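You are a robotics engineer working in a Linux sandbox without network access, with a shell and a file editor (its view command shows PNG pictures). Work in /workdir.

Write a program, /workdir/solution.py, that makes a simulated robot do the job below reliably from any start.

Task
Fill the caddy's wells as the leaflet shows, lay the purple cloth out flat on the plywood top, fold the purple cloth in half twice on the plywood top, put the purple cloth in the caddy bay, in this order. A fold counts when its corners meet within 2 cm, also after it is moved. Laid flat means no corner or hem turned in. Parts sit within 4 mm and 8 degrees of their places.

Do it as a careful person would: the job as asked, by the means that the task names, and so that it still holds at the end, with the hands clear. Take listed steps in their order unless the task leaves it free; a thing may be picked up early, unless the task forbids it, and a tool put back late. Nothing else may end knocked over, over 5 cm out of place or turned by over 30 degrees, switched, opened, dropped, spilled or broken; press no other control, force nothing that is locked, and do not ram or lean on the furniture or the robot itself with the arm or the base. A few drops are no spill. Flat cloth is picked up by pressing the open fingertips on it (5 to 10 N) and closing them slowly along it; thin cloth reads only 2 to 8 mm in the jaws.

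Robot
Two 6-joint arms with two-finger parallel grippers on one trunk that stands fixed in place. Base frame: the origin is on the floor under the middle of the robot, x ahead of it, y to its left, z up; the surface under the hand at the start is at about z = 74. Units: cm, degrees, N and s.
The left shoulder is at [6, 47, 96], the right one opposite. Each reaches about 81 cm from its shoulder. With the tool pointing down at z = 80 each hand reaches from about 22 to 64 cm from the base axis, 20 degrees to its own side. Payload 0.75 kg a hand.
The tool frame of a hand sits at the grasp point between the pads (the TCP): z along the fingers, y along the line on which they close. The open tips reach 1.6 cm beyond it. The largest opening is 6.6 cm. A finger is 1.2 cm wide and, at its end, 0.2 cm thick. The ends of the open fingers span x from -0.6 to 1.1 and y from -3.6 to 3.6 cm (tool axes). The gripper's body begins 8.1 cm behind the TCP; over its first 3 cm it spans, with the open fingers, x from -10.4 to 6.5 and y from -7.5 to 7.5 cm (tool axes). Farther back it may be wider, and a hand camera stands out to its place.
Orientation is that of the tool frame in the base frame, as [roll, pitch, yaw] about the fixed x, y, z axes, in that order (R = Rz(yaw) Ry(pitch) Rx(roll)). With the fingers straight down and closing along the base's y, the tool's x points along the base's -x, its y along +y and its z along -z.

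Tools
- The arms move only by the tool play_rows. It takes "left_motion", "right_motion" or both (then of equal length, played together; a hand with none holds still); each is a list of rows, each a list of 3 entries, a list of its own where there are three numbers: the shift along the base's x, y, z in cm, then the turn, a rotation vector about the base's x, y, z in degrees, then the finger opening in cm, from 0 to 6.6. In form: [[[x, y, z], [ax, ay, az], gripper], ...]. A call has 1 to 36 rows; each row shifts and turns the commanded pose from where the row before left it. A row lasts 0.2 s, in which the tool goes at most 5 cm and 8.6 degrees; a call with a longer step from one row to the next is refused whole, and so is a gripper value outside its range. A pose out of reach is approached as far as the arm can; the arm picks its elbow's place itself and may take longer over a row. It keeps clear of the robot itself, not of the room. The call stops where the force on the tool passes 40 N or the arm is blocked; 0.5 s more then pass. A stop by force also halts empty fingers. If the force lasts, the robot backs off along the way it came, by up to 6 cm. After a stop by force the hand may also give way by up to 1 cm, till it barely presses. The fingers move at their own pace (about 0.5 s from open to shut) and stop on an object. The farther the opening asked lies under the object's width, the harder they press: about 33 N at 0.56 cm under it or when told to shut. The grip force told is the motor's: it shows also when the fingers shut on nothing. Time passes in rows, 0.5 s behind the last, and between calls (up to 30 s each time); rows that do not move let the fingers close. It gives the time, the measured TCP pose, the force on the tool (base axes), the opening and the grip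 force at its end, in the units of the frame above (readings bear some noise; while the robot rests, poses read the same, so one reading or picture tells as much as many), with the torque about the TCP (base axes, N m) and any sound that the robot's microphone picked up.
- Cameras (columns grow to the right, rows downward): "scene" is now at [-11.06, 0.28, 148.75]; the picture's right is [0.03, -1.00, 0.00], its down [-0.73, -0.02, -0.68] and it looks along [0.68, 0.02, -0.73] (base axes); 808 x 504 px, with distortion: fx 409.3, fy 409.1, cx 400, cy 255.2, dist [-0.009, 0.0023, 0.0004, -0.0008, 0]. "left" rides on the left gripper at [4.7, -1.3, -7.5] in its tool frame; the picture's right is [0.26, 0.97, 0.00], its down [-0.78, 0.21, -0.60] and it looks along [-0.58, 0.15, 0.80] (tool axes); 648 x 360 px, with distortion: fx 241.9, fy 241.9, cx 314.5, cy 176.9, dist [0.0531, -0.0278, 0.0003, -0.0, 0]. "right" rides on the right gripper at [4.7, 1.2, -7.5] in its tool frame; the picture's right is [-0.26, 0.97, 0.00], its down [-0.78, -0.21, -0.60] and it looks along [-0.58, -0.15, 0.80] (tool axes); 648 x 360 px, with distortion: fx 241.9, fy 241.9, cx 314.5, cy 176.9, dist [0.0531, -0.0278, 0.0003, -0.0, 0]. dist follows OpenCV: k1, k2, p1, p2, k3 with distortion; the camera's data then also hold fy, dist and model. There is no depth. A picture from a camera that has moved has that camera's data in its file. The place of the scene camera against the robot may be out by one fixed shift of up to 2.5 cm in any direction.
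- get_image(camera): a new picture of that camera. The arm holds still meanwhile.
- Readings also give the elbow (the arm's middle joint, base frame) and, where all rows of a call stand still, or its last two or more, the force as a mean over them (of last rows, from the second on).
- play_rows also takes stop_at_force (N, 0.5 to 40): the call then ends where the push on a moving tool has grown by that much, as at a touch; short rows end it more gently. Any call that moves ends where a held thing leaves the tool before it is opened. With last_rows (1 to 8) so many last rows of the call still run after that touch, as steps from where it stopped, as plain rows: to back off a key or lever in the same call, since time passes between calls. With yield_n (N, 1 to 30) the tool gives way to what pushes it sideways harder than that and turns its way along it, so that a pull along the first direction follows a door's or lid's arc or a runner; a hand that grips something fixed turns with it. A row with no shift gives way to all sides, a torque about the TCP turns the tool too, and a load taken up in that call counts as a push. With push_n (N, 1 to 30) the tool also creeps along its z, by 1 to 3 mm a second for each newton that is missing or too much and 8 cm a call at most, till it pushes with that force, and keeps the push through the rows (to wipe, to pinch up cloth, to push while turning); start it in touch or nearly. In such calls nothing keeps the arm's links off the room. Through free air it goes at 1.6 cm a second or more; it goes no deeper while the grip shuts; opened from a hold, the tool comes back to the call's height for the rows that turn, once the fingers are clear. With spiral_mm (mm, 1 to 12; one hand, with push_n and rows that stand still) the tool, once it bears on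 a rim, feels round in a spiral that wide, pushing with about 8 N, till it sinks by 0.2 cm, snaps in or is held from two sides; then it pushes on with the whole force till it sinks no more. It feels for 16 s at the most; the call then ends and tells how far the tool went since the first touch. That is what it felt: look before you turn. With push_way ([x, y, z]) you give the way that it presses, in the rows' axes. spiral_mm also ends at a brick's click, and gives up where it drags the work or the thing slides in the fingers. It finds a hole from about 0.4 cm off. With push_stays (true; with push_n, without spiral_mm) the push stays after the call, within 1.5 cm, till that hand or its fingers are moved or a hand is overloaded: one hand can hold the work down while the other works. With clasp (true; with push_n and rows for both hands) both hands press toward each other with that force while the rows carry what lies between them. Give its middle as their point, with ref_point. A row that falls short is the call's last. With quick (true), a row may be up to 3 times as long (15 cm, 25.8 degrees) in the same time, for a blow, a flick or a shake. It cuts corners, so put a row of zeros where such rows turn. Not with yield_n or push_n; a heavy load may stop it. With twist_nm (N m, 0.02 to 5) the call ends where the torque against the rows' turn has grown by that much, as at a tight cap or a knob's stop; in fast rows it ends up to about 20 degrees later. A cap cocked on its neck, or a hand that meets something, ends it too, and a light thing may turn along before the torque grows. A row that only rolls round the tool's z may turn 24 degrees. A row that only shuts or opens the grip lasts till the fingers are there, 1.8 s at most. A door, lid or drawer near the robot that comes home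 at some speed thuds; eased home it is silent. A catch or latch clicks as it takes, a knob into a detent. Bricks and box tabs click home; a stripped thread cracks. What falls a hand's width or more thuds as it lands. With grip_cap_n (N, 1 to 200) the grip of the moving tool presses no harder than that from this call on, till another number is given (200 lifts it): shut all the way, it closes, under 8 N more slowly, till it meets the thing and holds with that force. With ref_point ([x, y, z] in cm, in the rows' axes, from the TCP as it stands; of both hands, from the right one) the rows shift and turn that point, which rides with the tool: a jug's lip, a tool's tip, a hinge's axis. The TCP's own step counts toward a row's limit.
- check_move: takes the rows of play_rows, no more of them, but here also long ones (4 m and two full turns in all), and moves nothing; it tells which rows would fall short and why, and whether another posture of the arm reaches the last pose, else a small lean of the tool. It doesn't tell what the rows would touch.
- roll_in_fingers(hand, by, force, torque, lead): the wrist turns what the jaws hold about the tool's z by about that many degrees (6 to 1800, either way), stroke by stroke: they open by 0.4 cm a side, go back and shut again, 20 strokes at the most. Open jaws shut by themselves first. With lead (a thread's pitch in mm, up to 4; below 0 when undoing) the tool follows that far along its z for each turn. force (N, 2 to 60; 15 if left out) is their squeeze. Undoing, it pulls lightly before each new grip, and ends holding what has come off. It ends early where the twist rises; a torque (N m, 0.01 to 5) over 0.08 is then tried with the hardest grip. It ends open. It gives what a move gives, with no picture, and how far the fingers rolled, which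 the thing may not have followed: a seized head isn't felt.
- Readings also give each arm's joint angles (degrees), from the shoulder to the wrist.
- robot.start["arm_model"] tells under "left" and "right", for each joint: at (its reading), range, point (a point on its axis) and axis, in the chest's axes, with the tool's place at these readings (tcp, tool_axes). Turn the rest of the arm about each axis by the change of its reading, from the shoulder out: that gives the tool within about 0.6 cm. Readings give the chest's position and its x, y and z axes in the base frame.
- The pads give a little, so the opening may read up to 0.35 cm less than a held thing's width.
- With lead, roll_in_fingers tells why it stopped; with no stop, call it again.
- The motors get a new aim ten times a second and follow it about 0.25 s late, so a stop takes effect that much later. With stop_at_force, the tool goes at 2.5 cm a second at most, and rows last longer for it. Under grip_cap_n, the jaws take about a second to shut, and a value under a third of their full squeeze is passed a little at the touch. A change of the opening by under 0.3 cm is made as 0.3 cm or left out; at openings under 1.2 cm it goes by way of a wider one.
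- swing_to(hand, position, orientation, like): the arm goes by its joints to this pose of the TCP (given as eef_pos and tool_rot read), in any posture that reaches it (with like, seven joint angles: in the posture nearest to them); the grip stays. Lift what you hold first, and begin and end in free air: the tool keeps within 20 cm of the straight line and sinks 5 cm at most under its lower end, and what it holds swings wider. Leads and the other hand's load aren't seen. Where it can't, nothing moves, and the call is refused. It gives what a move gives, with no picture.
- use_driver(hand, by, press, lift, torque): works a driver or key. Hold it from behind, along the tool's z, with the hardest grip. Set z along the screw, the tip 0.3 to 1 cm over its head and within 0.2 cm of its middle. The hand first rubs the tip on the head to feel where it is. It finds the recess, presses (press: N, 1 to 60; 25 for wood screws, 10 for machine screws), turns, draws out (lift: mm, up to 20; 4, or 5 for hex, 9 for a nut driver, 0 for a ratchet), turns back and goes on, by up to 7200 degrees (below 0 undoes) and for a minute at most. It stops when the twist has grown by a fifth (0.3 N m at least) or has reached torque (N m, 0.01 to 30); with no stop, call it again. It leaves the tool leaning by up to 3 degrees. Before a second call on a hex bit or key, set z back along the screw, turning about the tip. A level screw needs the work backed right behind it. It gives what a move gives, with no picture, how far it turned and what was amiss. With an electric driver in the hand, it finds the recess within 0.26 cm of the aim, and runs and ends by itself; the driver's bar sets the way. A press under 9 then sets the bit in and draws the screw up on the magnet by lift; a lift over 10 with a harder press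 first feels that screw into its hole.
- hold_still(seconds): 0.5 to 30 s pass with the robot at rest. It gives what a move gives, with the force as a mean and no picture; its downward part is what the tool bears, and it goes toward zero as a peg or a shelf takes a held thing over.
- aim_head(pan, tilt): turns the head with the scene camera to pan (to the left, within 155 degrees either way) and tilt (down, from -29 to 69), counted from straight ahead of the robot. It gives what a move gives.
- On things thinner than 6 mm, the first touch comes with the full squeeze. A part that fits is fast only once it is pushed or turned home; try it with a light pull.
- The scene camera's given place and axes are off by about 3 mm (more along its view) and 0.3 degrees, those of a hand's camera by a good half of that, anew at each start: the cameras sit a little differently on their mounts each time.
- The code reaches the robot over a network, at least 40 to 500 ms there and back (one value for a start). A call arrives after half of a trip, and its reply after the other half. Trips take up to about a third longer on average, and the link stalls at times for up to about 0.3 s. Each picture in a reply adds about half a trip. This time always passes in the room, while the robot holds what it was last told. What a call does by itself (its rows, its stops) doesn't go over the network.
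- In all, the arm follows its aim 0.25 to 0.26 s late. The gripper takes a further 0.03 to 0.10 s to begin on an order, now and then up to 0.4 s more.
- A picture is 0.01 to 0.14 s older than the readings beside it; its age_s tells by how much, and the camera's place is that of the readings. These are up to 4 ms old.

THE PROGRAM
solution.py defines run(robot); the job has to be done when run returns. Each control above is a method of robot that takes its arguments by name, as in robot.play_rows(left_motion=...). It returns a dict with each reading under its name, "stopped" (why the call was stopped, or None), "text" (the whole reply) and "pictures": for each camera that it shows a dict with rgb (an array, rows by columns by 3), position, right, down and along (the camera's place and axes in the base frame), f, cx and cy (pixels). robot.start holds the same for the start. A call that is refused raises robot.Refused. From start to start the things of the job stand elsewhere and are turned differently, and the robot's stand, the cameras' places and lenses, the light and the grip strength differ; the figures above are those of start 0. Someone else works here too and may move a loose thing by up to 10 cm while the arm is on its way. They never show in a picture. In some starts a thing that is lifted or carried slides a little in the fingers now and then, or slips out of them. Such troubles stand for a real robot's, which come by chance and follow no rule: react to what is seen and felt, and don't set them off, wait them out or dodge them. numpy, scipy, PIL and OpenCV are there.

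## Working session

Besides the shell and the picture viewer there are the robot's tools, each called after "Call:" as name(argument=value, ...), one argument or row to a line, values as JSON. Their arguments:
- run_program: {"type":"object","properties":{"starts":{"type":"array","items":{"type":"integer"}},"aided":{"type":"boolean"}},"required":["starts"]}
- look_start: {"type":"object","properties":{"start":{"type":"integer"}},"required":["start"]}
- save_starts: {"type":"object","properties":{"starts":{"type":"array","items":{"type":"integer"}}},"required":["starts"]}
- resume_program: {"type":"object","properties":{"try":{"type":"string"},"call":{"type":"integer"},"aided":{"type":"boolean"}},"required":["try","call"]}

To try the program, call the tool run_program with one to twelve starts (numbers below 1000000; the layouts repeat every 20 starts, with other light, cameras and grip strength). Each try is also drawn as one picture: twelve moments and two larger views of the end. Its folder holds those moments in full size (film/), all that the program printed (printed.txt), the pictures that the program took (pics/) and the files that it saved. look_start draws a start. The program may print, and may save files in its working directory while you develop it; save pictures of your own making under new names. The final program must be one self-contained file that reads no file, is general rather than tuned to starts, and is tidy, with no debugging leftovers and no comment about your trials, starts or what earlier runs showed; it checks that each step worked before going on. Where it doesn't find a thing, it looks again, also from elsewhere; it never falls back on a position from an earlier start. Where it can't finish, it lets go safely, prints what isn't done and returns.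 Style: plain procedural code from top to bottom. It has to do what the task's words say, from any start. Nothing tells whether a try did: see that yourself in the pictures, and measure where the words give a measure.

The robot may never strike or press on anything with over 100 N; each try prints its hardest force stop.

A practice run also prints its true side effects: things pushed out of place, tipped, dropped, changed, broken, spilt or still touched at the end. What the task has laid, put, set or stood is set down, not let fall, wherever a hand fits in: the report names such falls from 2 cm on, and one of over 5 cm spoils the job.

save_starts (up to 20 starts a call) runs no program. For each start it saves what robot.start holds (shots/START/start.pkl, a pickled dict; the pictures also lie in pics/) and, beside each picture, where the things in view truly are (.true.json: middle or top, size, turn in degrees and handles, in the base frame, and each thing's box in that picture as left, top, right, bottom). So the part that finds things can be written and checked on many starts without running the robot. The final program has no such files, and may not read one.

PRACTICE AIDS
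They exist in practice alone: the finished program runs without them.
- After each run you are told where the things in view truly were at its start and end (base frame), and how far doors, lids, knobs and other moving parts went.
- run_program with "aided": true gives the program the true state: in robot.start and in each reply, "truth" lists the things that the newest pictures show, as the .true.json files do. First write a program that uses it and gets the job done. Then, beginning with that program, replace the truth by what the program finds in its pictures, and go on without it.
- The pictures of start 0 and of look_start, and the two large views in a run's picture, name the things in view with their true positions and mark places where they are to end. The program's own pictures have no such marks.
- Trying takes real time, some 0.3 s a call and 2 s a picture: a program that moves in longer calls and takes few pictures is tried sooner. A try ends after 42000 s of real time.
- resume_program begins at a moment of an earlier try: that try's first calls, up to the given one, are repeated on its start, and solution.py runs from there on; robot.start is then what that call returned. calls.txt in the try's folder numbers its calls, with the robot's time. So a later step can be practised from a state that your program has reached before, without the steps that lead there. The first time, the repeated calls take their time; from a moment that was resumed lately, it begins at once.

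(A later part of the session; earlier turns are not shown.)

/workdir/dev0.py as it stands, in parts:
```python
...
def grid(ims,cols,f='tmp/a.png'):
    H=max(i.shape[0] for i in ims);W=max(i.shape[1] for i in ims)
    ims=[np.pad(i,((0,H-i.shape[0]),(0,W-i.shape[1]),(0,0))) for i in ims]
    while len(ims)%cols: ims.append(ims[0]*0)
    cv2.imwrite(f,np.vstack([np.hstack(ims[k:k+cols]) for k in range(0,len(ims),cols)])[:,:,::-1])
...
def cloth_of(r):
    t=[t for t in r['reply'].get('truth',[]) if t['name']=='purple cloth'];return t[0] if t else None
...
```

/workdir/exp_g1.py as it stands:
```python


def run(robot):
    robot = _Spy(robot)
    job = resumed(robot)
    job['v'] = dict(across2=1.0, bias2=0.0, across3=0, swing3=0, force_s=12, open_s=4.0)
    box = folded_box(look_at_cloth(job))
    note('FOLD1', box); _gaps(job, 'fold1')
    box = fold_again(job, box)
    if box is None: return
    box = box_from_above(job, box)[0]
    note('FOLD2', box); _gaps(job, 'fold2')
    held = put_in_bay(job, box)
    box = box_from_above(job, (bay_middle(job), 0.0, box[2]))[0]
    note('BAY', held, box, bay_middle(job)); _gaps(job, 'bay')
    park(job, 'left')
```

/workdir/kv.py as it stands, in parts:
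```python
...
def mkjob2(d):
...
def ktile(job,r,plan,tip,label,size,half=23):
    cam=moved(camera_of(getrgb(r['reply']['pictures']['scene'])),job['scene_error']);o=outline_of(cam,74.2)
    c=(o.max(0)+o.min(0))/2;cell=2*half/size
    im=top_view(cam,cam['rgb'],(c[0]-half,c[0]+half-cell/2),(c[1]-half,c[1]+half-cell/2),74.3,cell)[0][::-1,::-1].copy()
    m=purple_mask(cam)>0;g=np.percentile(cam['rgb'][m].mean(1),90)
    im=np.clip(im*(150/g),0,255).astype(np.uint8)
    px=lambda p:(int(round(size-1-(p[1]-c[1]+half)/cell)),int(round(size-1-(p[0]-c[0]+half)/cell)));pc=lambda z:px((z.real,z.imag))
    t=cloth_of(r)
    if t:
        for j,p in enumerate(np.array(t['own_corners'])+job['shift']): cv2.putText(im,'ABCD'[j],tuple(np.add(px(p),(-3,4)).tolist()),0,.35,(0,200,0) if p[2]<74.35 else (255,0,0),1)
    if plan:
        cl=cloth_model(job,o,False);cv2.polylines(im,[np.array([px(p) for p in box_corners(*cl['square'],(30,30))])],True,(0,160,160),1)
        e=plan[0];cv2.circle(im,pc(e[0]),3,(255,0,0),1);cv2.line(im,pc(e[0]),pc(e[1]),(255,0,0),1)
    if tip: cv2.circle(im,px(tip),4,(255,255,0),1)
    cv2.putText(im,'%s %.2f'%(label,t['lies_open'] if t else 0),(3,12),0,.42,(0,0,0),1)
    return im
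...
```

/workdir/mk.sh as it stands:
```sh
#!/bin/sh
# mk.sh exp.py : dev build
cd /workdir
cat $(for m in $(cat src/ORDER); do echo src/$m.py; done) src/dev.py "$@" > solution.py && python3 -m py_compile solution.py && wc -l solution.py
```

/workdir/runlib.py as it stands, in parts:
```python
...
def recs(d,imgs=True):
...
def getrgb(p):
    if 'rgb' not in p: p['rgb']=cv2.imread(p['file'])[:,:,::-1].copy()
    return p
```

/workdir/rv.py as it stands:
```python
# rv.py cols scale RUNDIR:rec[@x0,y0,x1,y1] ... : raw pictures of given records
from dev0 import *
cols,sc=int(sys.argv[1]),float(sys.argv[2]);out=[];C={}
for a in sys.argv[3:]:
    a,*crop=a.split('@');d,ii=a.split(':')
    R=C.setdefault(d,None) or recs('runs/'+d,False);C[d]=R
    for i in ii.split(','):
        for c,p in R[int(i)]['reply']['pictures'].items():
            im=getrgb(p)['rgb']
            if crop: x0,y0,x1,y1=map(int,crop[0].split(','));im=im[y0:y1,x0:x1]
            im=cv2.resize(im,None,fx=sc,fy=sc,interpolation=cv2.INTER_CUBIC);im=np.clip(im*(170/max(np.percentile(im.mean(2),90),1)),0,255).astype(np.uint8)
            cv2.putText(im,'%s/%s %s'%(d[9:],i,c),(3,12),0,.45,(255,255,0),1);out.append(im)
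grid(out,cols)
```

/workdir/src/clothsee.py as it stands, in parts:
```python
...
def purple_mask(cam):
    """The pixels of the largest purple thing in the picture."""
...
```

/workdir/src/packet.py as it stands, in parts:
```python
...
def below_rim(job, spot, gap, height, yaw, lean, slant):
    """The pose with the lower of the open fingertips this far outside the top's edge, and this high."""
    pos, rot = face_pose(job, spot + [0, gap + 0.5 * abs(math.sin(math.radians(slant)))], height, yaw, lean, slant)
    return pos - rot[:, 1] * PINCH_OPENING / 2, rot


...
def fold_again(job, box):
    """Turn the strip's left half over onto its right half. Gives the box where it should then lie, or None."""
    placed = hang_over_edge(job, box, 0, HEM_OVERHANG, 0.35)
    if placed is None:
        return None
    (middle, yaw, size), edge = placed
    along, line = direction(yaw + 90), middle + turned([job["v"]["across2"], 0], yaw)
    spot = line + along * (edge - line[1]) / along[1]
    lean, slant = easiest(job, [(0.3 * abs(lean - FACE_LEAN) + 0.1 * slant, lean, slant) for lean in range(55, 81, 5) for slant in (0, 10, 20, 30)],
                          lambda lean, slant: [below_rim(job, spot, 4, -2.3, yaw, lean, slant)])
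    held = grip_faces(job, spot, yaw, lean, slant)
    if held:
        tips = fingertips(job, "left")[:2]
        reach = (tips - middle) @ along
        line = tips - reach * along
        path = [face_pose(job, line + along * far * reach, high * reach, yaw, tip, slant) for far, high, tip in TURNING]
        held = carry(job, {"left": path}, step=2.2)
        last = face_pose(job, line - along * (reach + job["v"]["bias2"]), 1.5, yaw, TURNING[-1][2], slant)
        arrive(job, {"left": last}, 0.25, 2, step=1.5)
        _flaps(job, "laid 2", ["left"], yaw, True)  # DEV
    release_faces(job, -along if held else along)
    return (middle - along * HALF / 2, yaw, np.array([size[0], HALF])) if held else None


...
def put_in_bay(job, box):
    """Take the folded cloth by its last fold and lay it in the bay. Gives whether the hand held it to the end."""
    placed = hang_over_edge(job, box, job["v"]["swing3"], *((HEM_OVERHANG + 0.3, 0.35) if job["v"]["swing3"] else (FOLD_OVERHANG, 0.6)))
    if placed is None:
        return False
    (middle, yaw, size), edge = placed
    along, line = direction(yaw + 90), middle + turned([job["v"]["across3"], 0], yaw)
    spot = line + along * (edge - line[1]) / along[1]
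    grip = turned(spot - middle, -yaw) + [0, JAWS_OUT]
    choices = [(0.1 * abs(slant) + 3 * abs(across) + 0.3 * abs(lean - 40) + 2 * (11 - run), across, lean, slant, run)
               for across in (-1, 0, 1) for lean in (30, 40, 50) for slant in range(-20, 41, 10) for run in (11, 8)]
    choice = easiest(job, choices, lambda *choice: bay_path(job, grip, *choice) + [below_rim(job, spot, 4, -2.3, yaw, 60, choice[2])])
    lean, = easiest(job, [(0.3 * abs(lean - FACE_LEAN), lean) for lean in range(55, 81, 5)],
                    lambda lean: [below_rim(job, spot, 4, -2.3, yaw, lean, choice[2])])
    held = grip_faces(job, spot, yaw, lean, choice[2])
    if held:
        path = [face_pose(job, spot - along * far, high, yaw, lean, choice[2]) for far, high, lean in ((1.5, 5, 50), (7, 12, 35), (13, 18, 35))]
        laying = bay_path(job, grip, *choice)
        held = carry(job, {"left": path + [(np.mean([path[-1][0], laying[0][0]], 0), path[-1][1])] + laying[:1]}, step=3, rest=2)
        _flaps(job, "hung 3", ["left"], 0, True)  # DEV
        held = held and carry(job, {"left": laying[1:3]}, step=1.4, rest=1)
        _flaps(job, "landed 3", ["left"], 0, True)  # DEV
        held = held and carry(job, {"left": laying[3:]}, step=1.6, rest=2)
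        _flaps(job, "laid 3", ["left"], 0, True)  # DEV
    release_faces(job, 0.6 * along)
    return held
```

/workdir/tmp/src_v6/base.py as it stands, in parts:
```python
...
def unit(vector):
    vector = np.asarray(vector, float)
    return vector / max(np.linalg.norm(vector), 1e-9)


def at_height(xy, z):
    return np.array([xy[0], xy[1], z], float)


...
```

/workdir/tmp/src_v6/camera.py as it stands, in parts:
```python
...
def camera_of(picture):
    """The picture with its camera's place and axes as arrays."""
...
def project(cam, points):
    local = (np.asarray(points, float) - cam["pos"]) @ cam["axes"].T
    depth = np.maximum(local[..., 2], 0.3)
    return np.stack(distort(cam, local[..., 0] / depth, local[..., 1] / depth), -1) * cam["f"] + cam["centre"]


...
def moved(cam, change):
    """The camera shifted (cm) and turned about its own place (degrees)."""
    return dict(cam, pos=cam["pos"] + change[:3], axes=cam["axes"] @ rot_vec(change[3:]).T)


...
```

```bash
cd /workdir; python3 - <<'E'
s=open('src/packet.py').read()
s=s.replace("for lean in range(55, 81, 5) for slant in (0, 10, 20, 30)]","for lean in range(45, 81, 5) for slant in (0, 10, 20)]")
s=s.replace("[below_rim(job, spot, 4, -2.3, yaw, 60, choice[2])])","[below_rim(job, spot, 4, -2.3, yaw, 50, choice[2])])")
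s=s.replace("lean) for lean in range(55, 81, 5)],","lean) for lean in range(45, 81, 5)],")
open('src/packet.py','w').write(s)
E
./mk.sh exp_k3.py; for l in 2 3; do python3 fake4.py $l | tail -1 | cut -c1-200; grep "easiest" /tmp/log.txt | cut -c1-120; done; ./mk.sh tmp/res.py exp_g1.py
```

```text
2746 solution.py
{('left', 'things'): (0.6, [27.0, 16.0, 76.0]), ('left', 'caddy'): (0.6, [35.0, 5.0, 77.0]), ('left', 'margin'): (1.2, [38.0, 78.0, 75.0]), ('right', 'things'): (-0.2, [50.0, 15.0, 86.0]), ('right', '
[61 124 4] easiest 6.5 (6.5, 60, 20)
[84 160 4] easiest 0.0 (0.0, 0, 40, 0, 11)
[84 160 4] easiest 7.5 (7.5, 50)
{('left', 'things'): (0.6, [27.0, 11.0, 76.0]), ('left', 'caddy'): (0.6, [32.0, 2.0, 77.0]), ('left', 'margin'): (2.6, [38.0, 75.0, 75.0]), ('right', 'things'): (1.1, [35.0, 11.0, 76.0]), ('right', 'c
[61 124 4] easiest 5.0 (5.0, 65, 20)
[84 161 5] easiest 0.0 (0.0, 0, 40, 0, 11)
[84 161 5] easiest 6.0 (6.0, 55)
2731 solution.py
```

Call:
resume_program(
  try="026_start18",
  call=86,
  aided=true,
)

```text
start 18: the program ran to its end; ended at 314 s after 65 calls; force stops 0; side effects: none; picture: runs/028_start18/film.png
truly, at the start (base frame, cm): wax tin middle [36.2, -29.8, 76.4], turned 157.0 degrees; pocket lube can middle [59.9, -31.0, 79.6], turned 56.0 degrees; tyre sealant bottle middle [30.1, -38.7, 78.6], turned -171.0 degrees; chrome polish bottle middle [46.1, -25.4, 78.9], turned 155.0 degrees; visor spray bottle middle [40.3, -46.6, 79.0], turned 10.0 degrees; touch-up paint bottle middle [51.7, -42.7, 77.4], turned -109.0 degrees; spare bulb case middle [26.8, -28.5, 76.9], turned -141.0 degrees; purple cloth middle [43.3, 26.2, 76.3], its own corners [[39.0, 26.8, 74.1], [43.6, 17.8, 74.1], [36.3, 22.4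, 78.3], [51.3, 37.2, 74.1]], 22% lying open; plywood top top [56.0, 0.0, 74.0], turned -90.0 degrees; caddy bay top [34.6, -10.0, 74.4], turned -90.0 degrees; care kit caddy middle [41.0, -10.0, 75.5], turned -90.0 degrees
truly, at the end (base frame, cm): wax tin middle [36.2, -29.8, 76.4], turned 157.0 degrees; pocket lube can middle [59.9, -31.0, 79.6], turned 56.0 degrees; tyre sealant bottle middle [30.1, -38.7, 78.6], turned -171.0 degrees; chrome polish bottle middle [46.1, -25.4, 78.9], turned 155.0 degrees; visor spray bottle middle [40.3, -46.6, 79.0], turned 10.0 degrees; touch-up paint bottle middle [51.7, -42.7, 77.4], turned -109.0 degrees; spare bulb case middle [26.8, -28.5, 76.9], turned -141.0 degrees; purple cloth middle [35.6, -9.2, 75.5], its own corners [[42.8, -15.9, 74.6], [41.5, -15.8, 75.2], [36.3, -13.4, 74.6], [42.4, -15.8, 74.5]], 24% lying open; plywood top top [56.0, 0.0, 74.0], turned -90.0 degrees; caddy bay top [34.6, -10.0, 74.4], turned -90.0 degrees
```

```bash
cd /workdir; cut -c1-230 runs/028_start18/log.txt
```

```text
[2 192 6] FOLD1 (array([35.10936916, 24.2087401 ]), -0.7071533203125, array([14.62847649, 30.03631206]))
[2 192 6] GAPS fold1 [1.0, 0.9, 29.6, 29.6, 29.8, 29.4] [[42.1, 38.9, 74.1], [41.1, 38.7, 74.1], [40.6, 9.1, 74.1], [41.5, 9.3, 74.1]] top 75.7
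[6 205 86] shoved [-0.62, 0.53, 0.0] [-0.4, -0.1] [0.64, -1.59, -0.11]
[9 212 108] box (array([34.96912232, 52.89267533]), np.float64(-0.41031354501111483), array([14.61108189, 30.37153934])) 0.62
[9 212 108] edge 0.2 0.03 20
[9 212 108] overhang 1.37 -0.41 seen 1.7
[9 212 108] GAPS shoved [1.0, 0.9, 29.6, 29.6, 29.8, 29.4] [[42.2, 67.7, 73.9], [41.2, 67.5, 74.0], [41.1, 37.9, 74.1], [42.0, 38.1, 74.1]] top 75.7
[13 220 166] shoved [-0.25, 0.32, 0.0] [-0.51, -0.16] [0.71, -1.24, 0.17]
[16 225 191] box (array([35.17737397, 53.40300795]), np.float64(-1.2629722316446705), array([14.60263242, 29.98496528])) 0.6
[16 225 191] edge 0.2 0.04 21
[16 225 191] overhang 2.07 -1.26 seen 2.02
[16 225 191] GAPS shoved [1.5, 0.9, 29.5, 29.0, 29.8, 28.8] [[42.8, 68.2, 73.5], [41.7, 67.5, 72.8], [41.1, 38.5, 74.1], [42.0, 38.7, 74.1]] top 75.6
[16 225 191] easiest 2.0 (2.0, 75, 20)
[19 232 218] arrive [[-0.22, 0.0, 0.03]]
[22 233 227] FLAPS open left tip [36.4, 66.0, 75.1] hold 5.96 A[6.3, 2.3, -0.6] B[5.3, 1.6, -1.3] C[5.3, -27.4, 0.0] D[6.2, -27.2, 0.0] top 75.6
[25 236 260] FLAPS shut left tip [36.4, 66.4, 74.5] hold 0.24 A[6.2, 2.1, -0.2] B[4.9, 1.6, -0.7] C[5.3, -27.9, 0.0] D[6.2, -27.6, 0.0] top 75.6
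[26 242 358] carried [([35.8, 41.9, 77.6], 0.24)]
[27 244 386] arrive [[-0.13, 0.04, 0.1]]
[29 244 393] FLAPS laid 2 left tip [35.7, 40.5, 75.6] hold 0.24 A[6.1, -1.9, 1.5] B[5.1, -1.3, 2.3] C[5.4, -2.0, 0.0] D[6.2, -1.9, 0.0] top 76.9
[33 250 455] box (array([34.93200181, 45.98378131]), np.float64(-2.4019535796202263), array([15.06784598, 15.20767653])) 1.0
[33 250 455] FOLD2 (array([34.93200181, 45.98378131]), np.float64(-2.4019535796202263), array([15.06784598, 15.20767653]))
[33 250 455] GAPS fold2 [1.4, 0.9, 0.5, 1.3, 0.9, 1.7] [[41.9, 38.3, 74.6], [40.8, 38.7, 75.3], [41.1, 38.4, 74.1], [42.0, 38.4, 74.1]] top 76.8
[37 260 588] shoved [-0.55, 0.74, 0.0] [-0.32, -0.2] [0.23, -1.4, -0.23]
[40 267 631] box (array([35.07951664, 61.14845122]), np.float64(-0.33373045810570107), array([15.10115026, 15.20336727])) 1.0
[40 267 631] edge 0.1 0.04 27
[40 267 631] overhang 2.48 -0.33 seen 2.47
[40 267 631] GAPS shoved [1.4, 0.9, 0.5, 1.3, 0.9, 1.7] [[42.3, 53.9, 74.6], [41.2, 54.3, 75.3], [41.5, 54.0, 74.1], [42.4, 54.0, 74.1]] top 76.8
[40 267 632] easiest 0.0 (0.0, 0, 40, 0, 11)
[40 267 632] easiest 1.5 (1.5, 70)
[43 273 658] arrive [[-0.3, 0.05, -0.11]]
[44 274 665] arrive [[-0.01, 0.15, -0.02]]
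[47 276 675] FLAPS open left tip [35.2, 65.3, 74.8] hold 5.96 A[7.2, -11.4, 0.5] B[6.1, -11.0, 1.2] C[6.4, -11.3, 0.0] D[7.3, -11.3, 0.0] top 76.8
[50 283 825] FLAPS shut left tip [35.3, 66.4, 74.5] hold 0.37 A[7.1, -12.4, 0.5] B[5.9, -11.8, 1.2] C[6.2, -12.3, 0.0] D[7.1, -12.2, 0.0] top 76.8
[52 292 932] carried [([34.7, -14.2, 91.5], 0.37)]
[54 292 936] FLAPS hung 3 left tip [34.6, -14.2, 91.6] hold 0.37 A[5.0, -1.4, 5.1] B[4.9, -2.6, 6.4] C[2.3, -0.4, 4.3] D[4.4, -1.0, 4.6] top 92.6
[55 295 953] carried [([35.0, -9.2, 84.4], 0.37)]
[57 295 957] FLAPS landed 3 left tip [35.0, -9.3, 84.5] hold 0.37 A[6.2, -6.5, 0.4] B[5.0, -7.1, 0.9] C[0.3, -5.5, 0.4] D[5.8, -6.5, 0.4] top 85.4
[58 298 975] carried [([35.0, -3.2, 76.1], 0.35)]
[60 298 978] FLAPS laid 3 left tip [35.0, -3.3, 76.2] hold 0.35 A[7.9, -11.2, 0.5] B[6.6, -11.1, 1.2] C[1.4, -8.9, 0.5] D[7.5, -11.2, 0.4] top 77.9
[62 302 999] cross left 4 8 1.37
[64 308 1007] box (array([38.26499648, -7.31656129]), np.float64(0.6553891696189511), array([16.41998042, 17.14627928])) 1.0
[64 308 1007] BAY True (array([38.26499648, -7.31656129]), np.float64(0.6553891696189511), array([16.41998042, 17.14627928])) [34.77, -8.6]
[64 308 1007] GAPS bay [1.4, 6.6, 0.4, 5.8, 7.0, 1.1] [[42.9, -14.5, 74.6], [41.6, -14.4, 75.2], [36.4, -12.0, 74.6], [42.5, -14.4, 74.5]] top 77.2
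```

```bash
cd /workdir
python3 rv.py 3 0.92 028_start18:21,24,28,33,46,49,53,56,59,64 028_start18:54,57@250,180,600,375; cp tmp/a.png tmp/b.png; python3 rv.py 3 3.2 028_start18:29@90,250,270,400 028_start18:54,57,60@380,230,560,380
```

```text
(no output)
```

View /workdir/tmp/b.png

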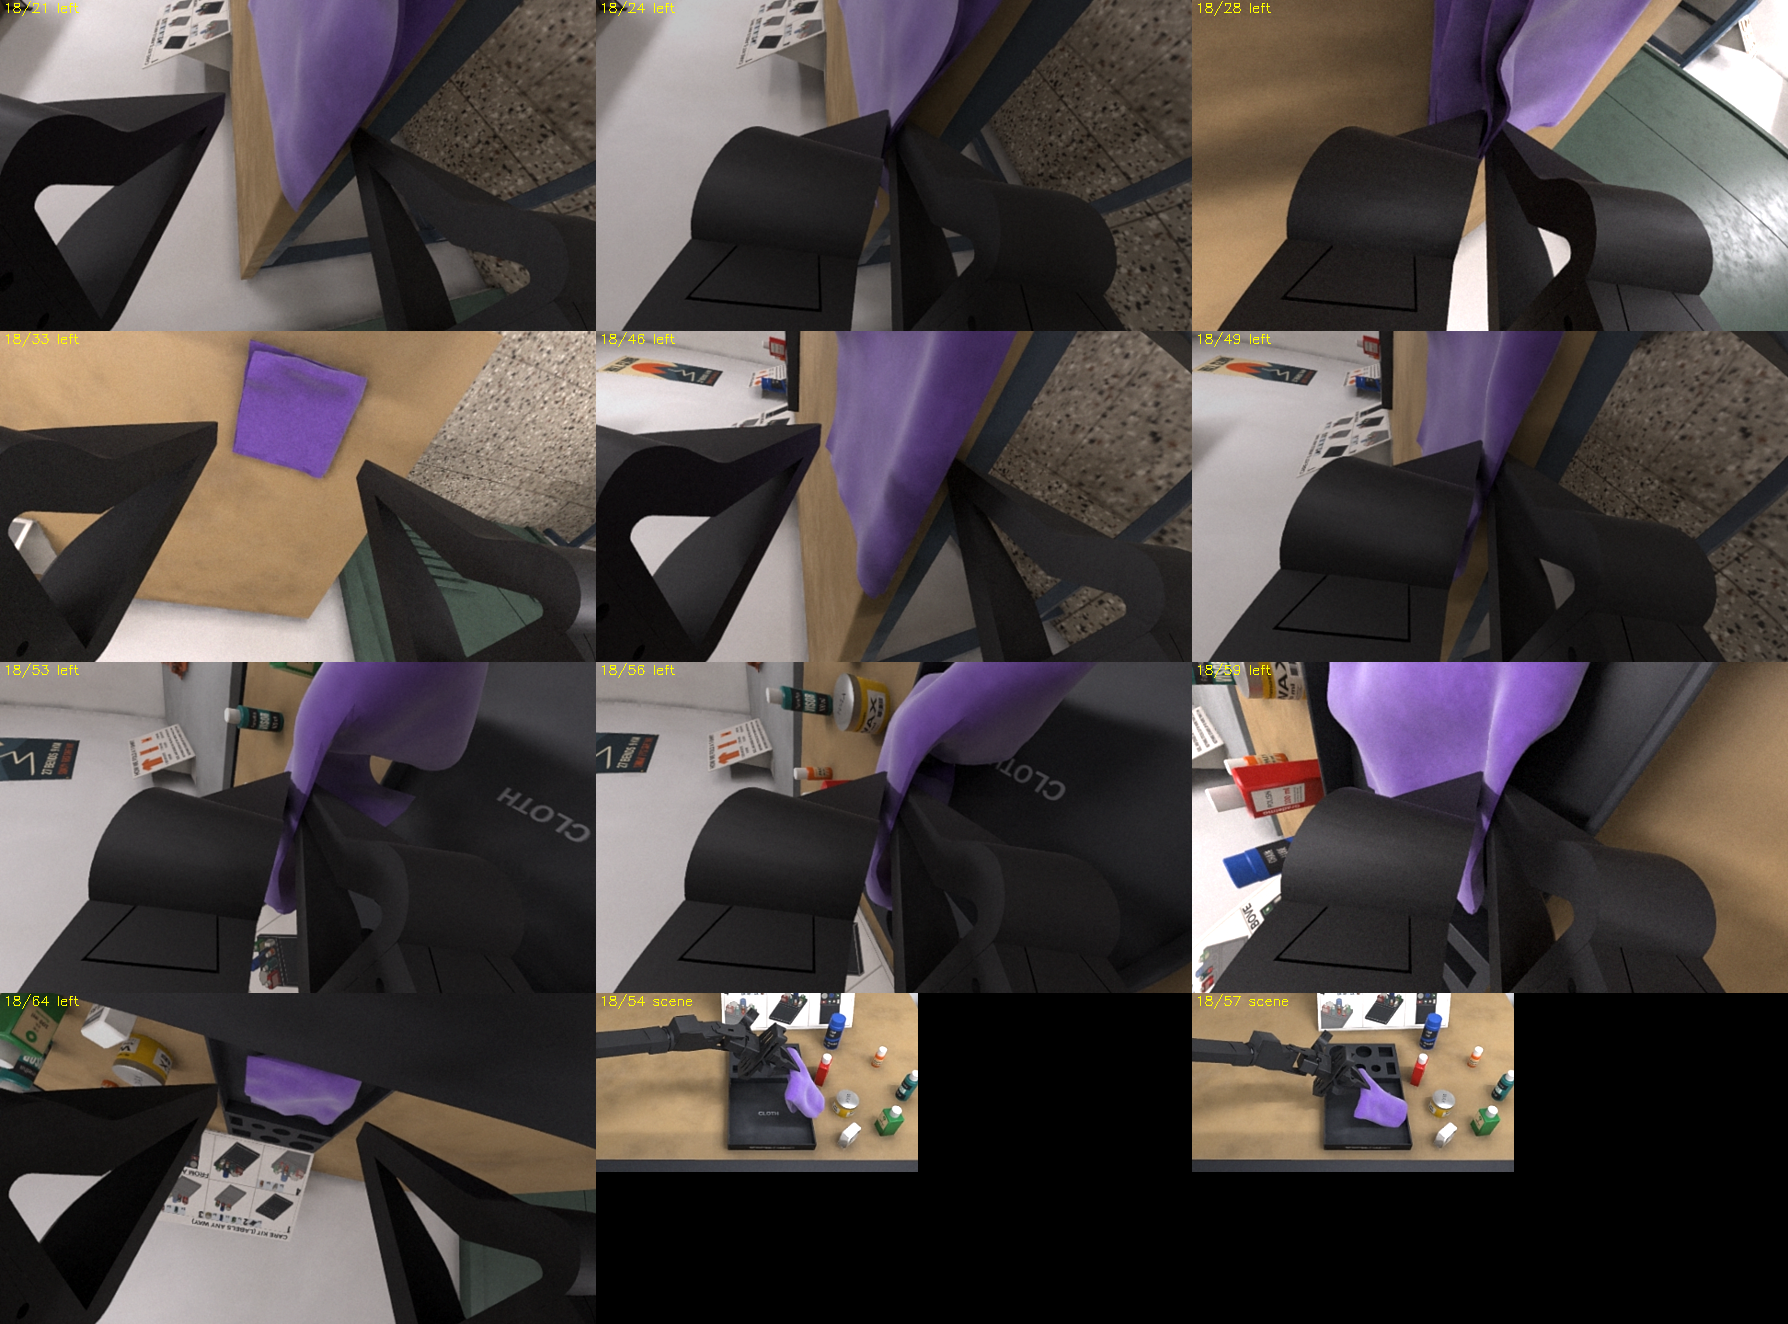

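```bash
cd /workdir; cat > t47.py <<'E'
from kv import *
out=[]
for d in sys.argv[1:]:
    R=recs('runs/'+d,False);L=open('runs/'+d+'/log.txt').read().split('\n')
    i0=[int(l[1:].split()[0]) for l in L if 'GAPS flat' in l][0]
    t=cloth_of(R[i0]);C=np.array(t['own_corners'])
    job,_=mkjob2(d);cam=moved(camera_of(getrgb(R[i0]['reply']['pictures']['scene'])),job['scene_error'])
    c=C.mean(0)+job['shift'];px=project(cam,c);x,y=int(px[0]),int(px[1])
    im=cam['rgb'][max(y-62,0):y+62,max(x-92,0):x+92];m=purple_mask(cam)>0
    im=cv2.resize(im,None,fx=3.2,fy=3.2,interpolation=cv2.INTER_CUBIC);im=np.clip(im*(150/np.percentile(cam['rgb'][m].mean(1),90)),0,255).astype(np.uint8)
    for j,p in enumerate(C):
        q=(project(cam,p+job['shift']+at_height(unit((p-C.mean(0))[:2])*2,0))-[max(x-92,0),max(y-62,0)])*3.2
        cv2.putText(im,'%s%.1f'%('ABCD'[j],p[2]-74.1),(int(q[0])-12,int(q[1])+4),0,.45,(0,255,0),1)
    cv2.putText(im,d+' '+str(np.linalg.norm(C-np.roll(C,-1,0),axis=1).round(1)),(3,12),0,.45,(255,255,0),1);out.append(im)
grid(out,3)
E
python3 t47.py 025_start1 025_start6 025_start4 026_start0 026_start13 026_start14 026_start3 026_start5 026_start18
```

```text
(no output)
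```

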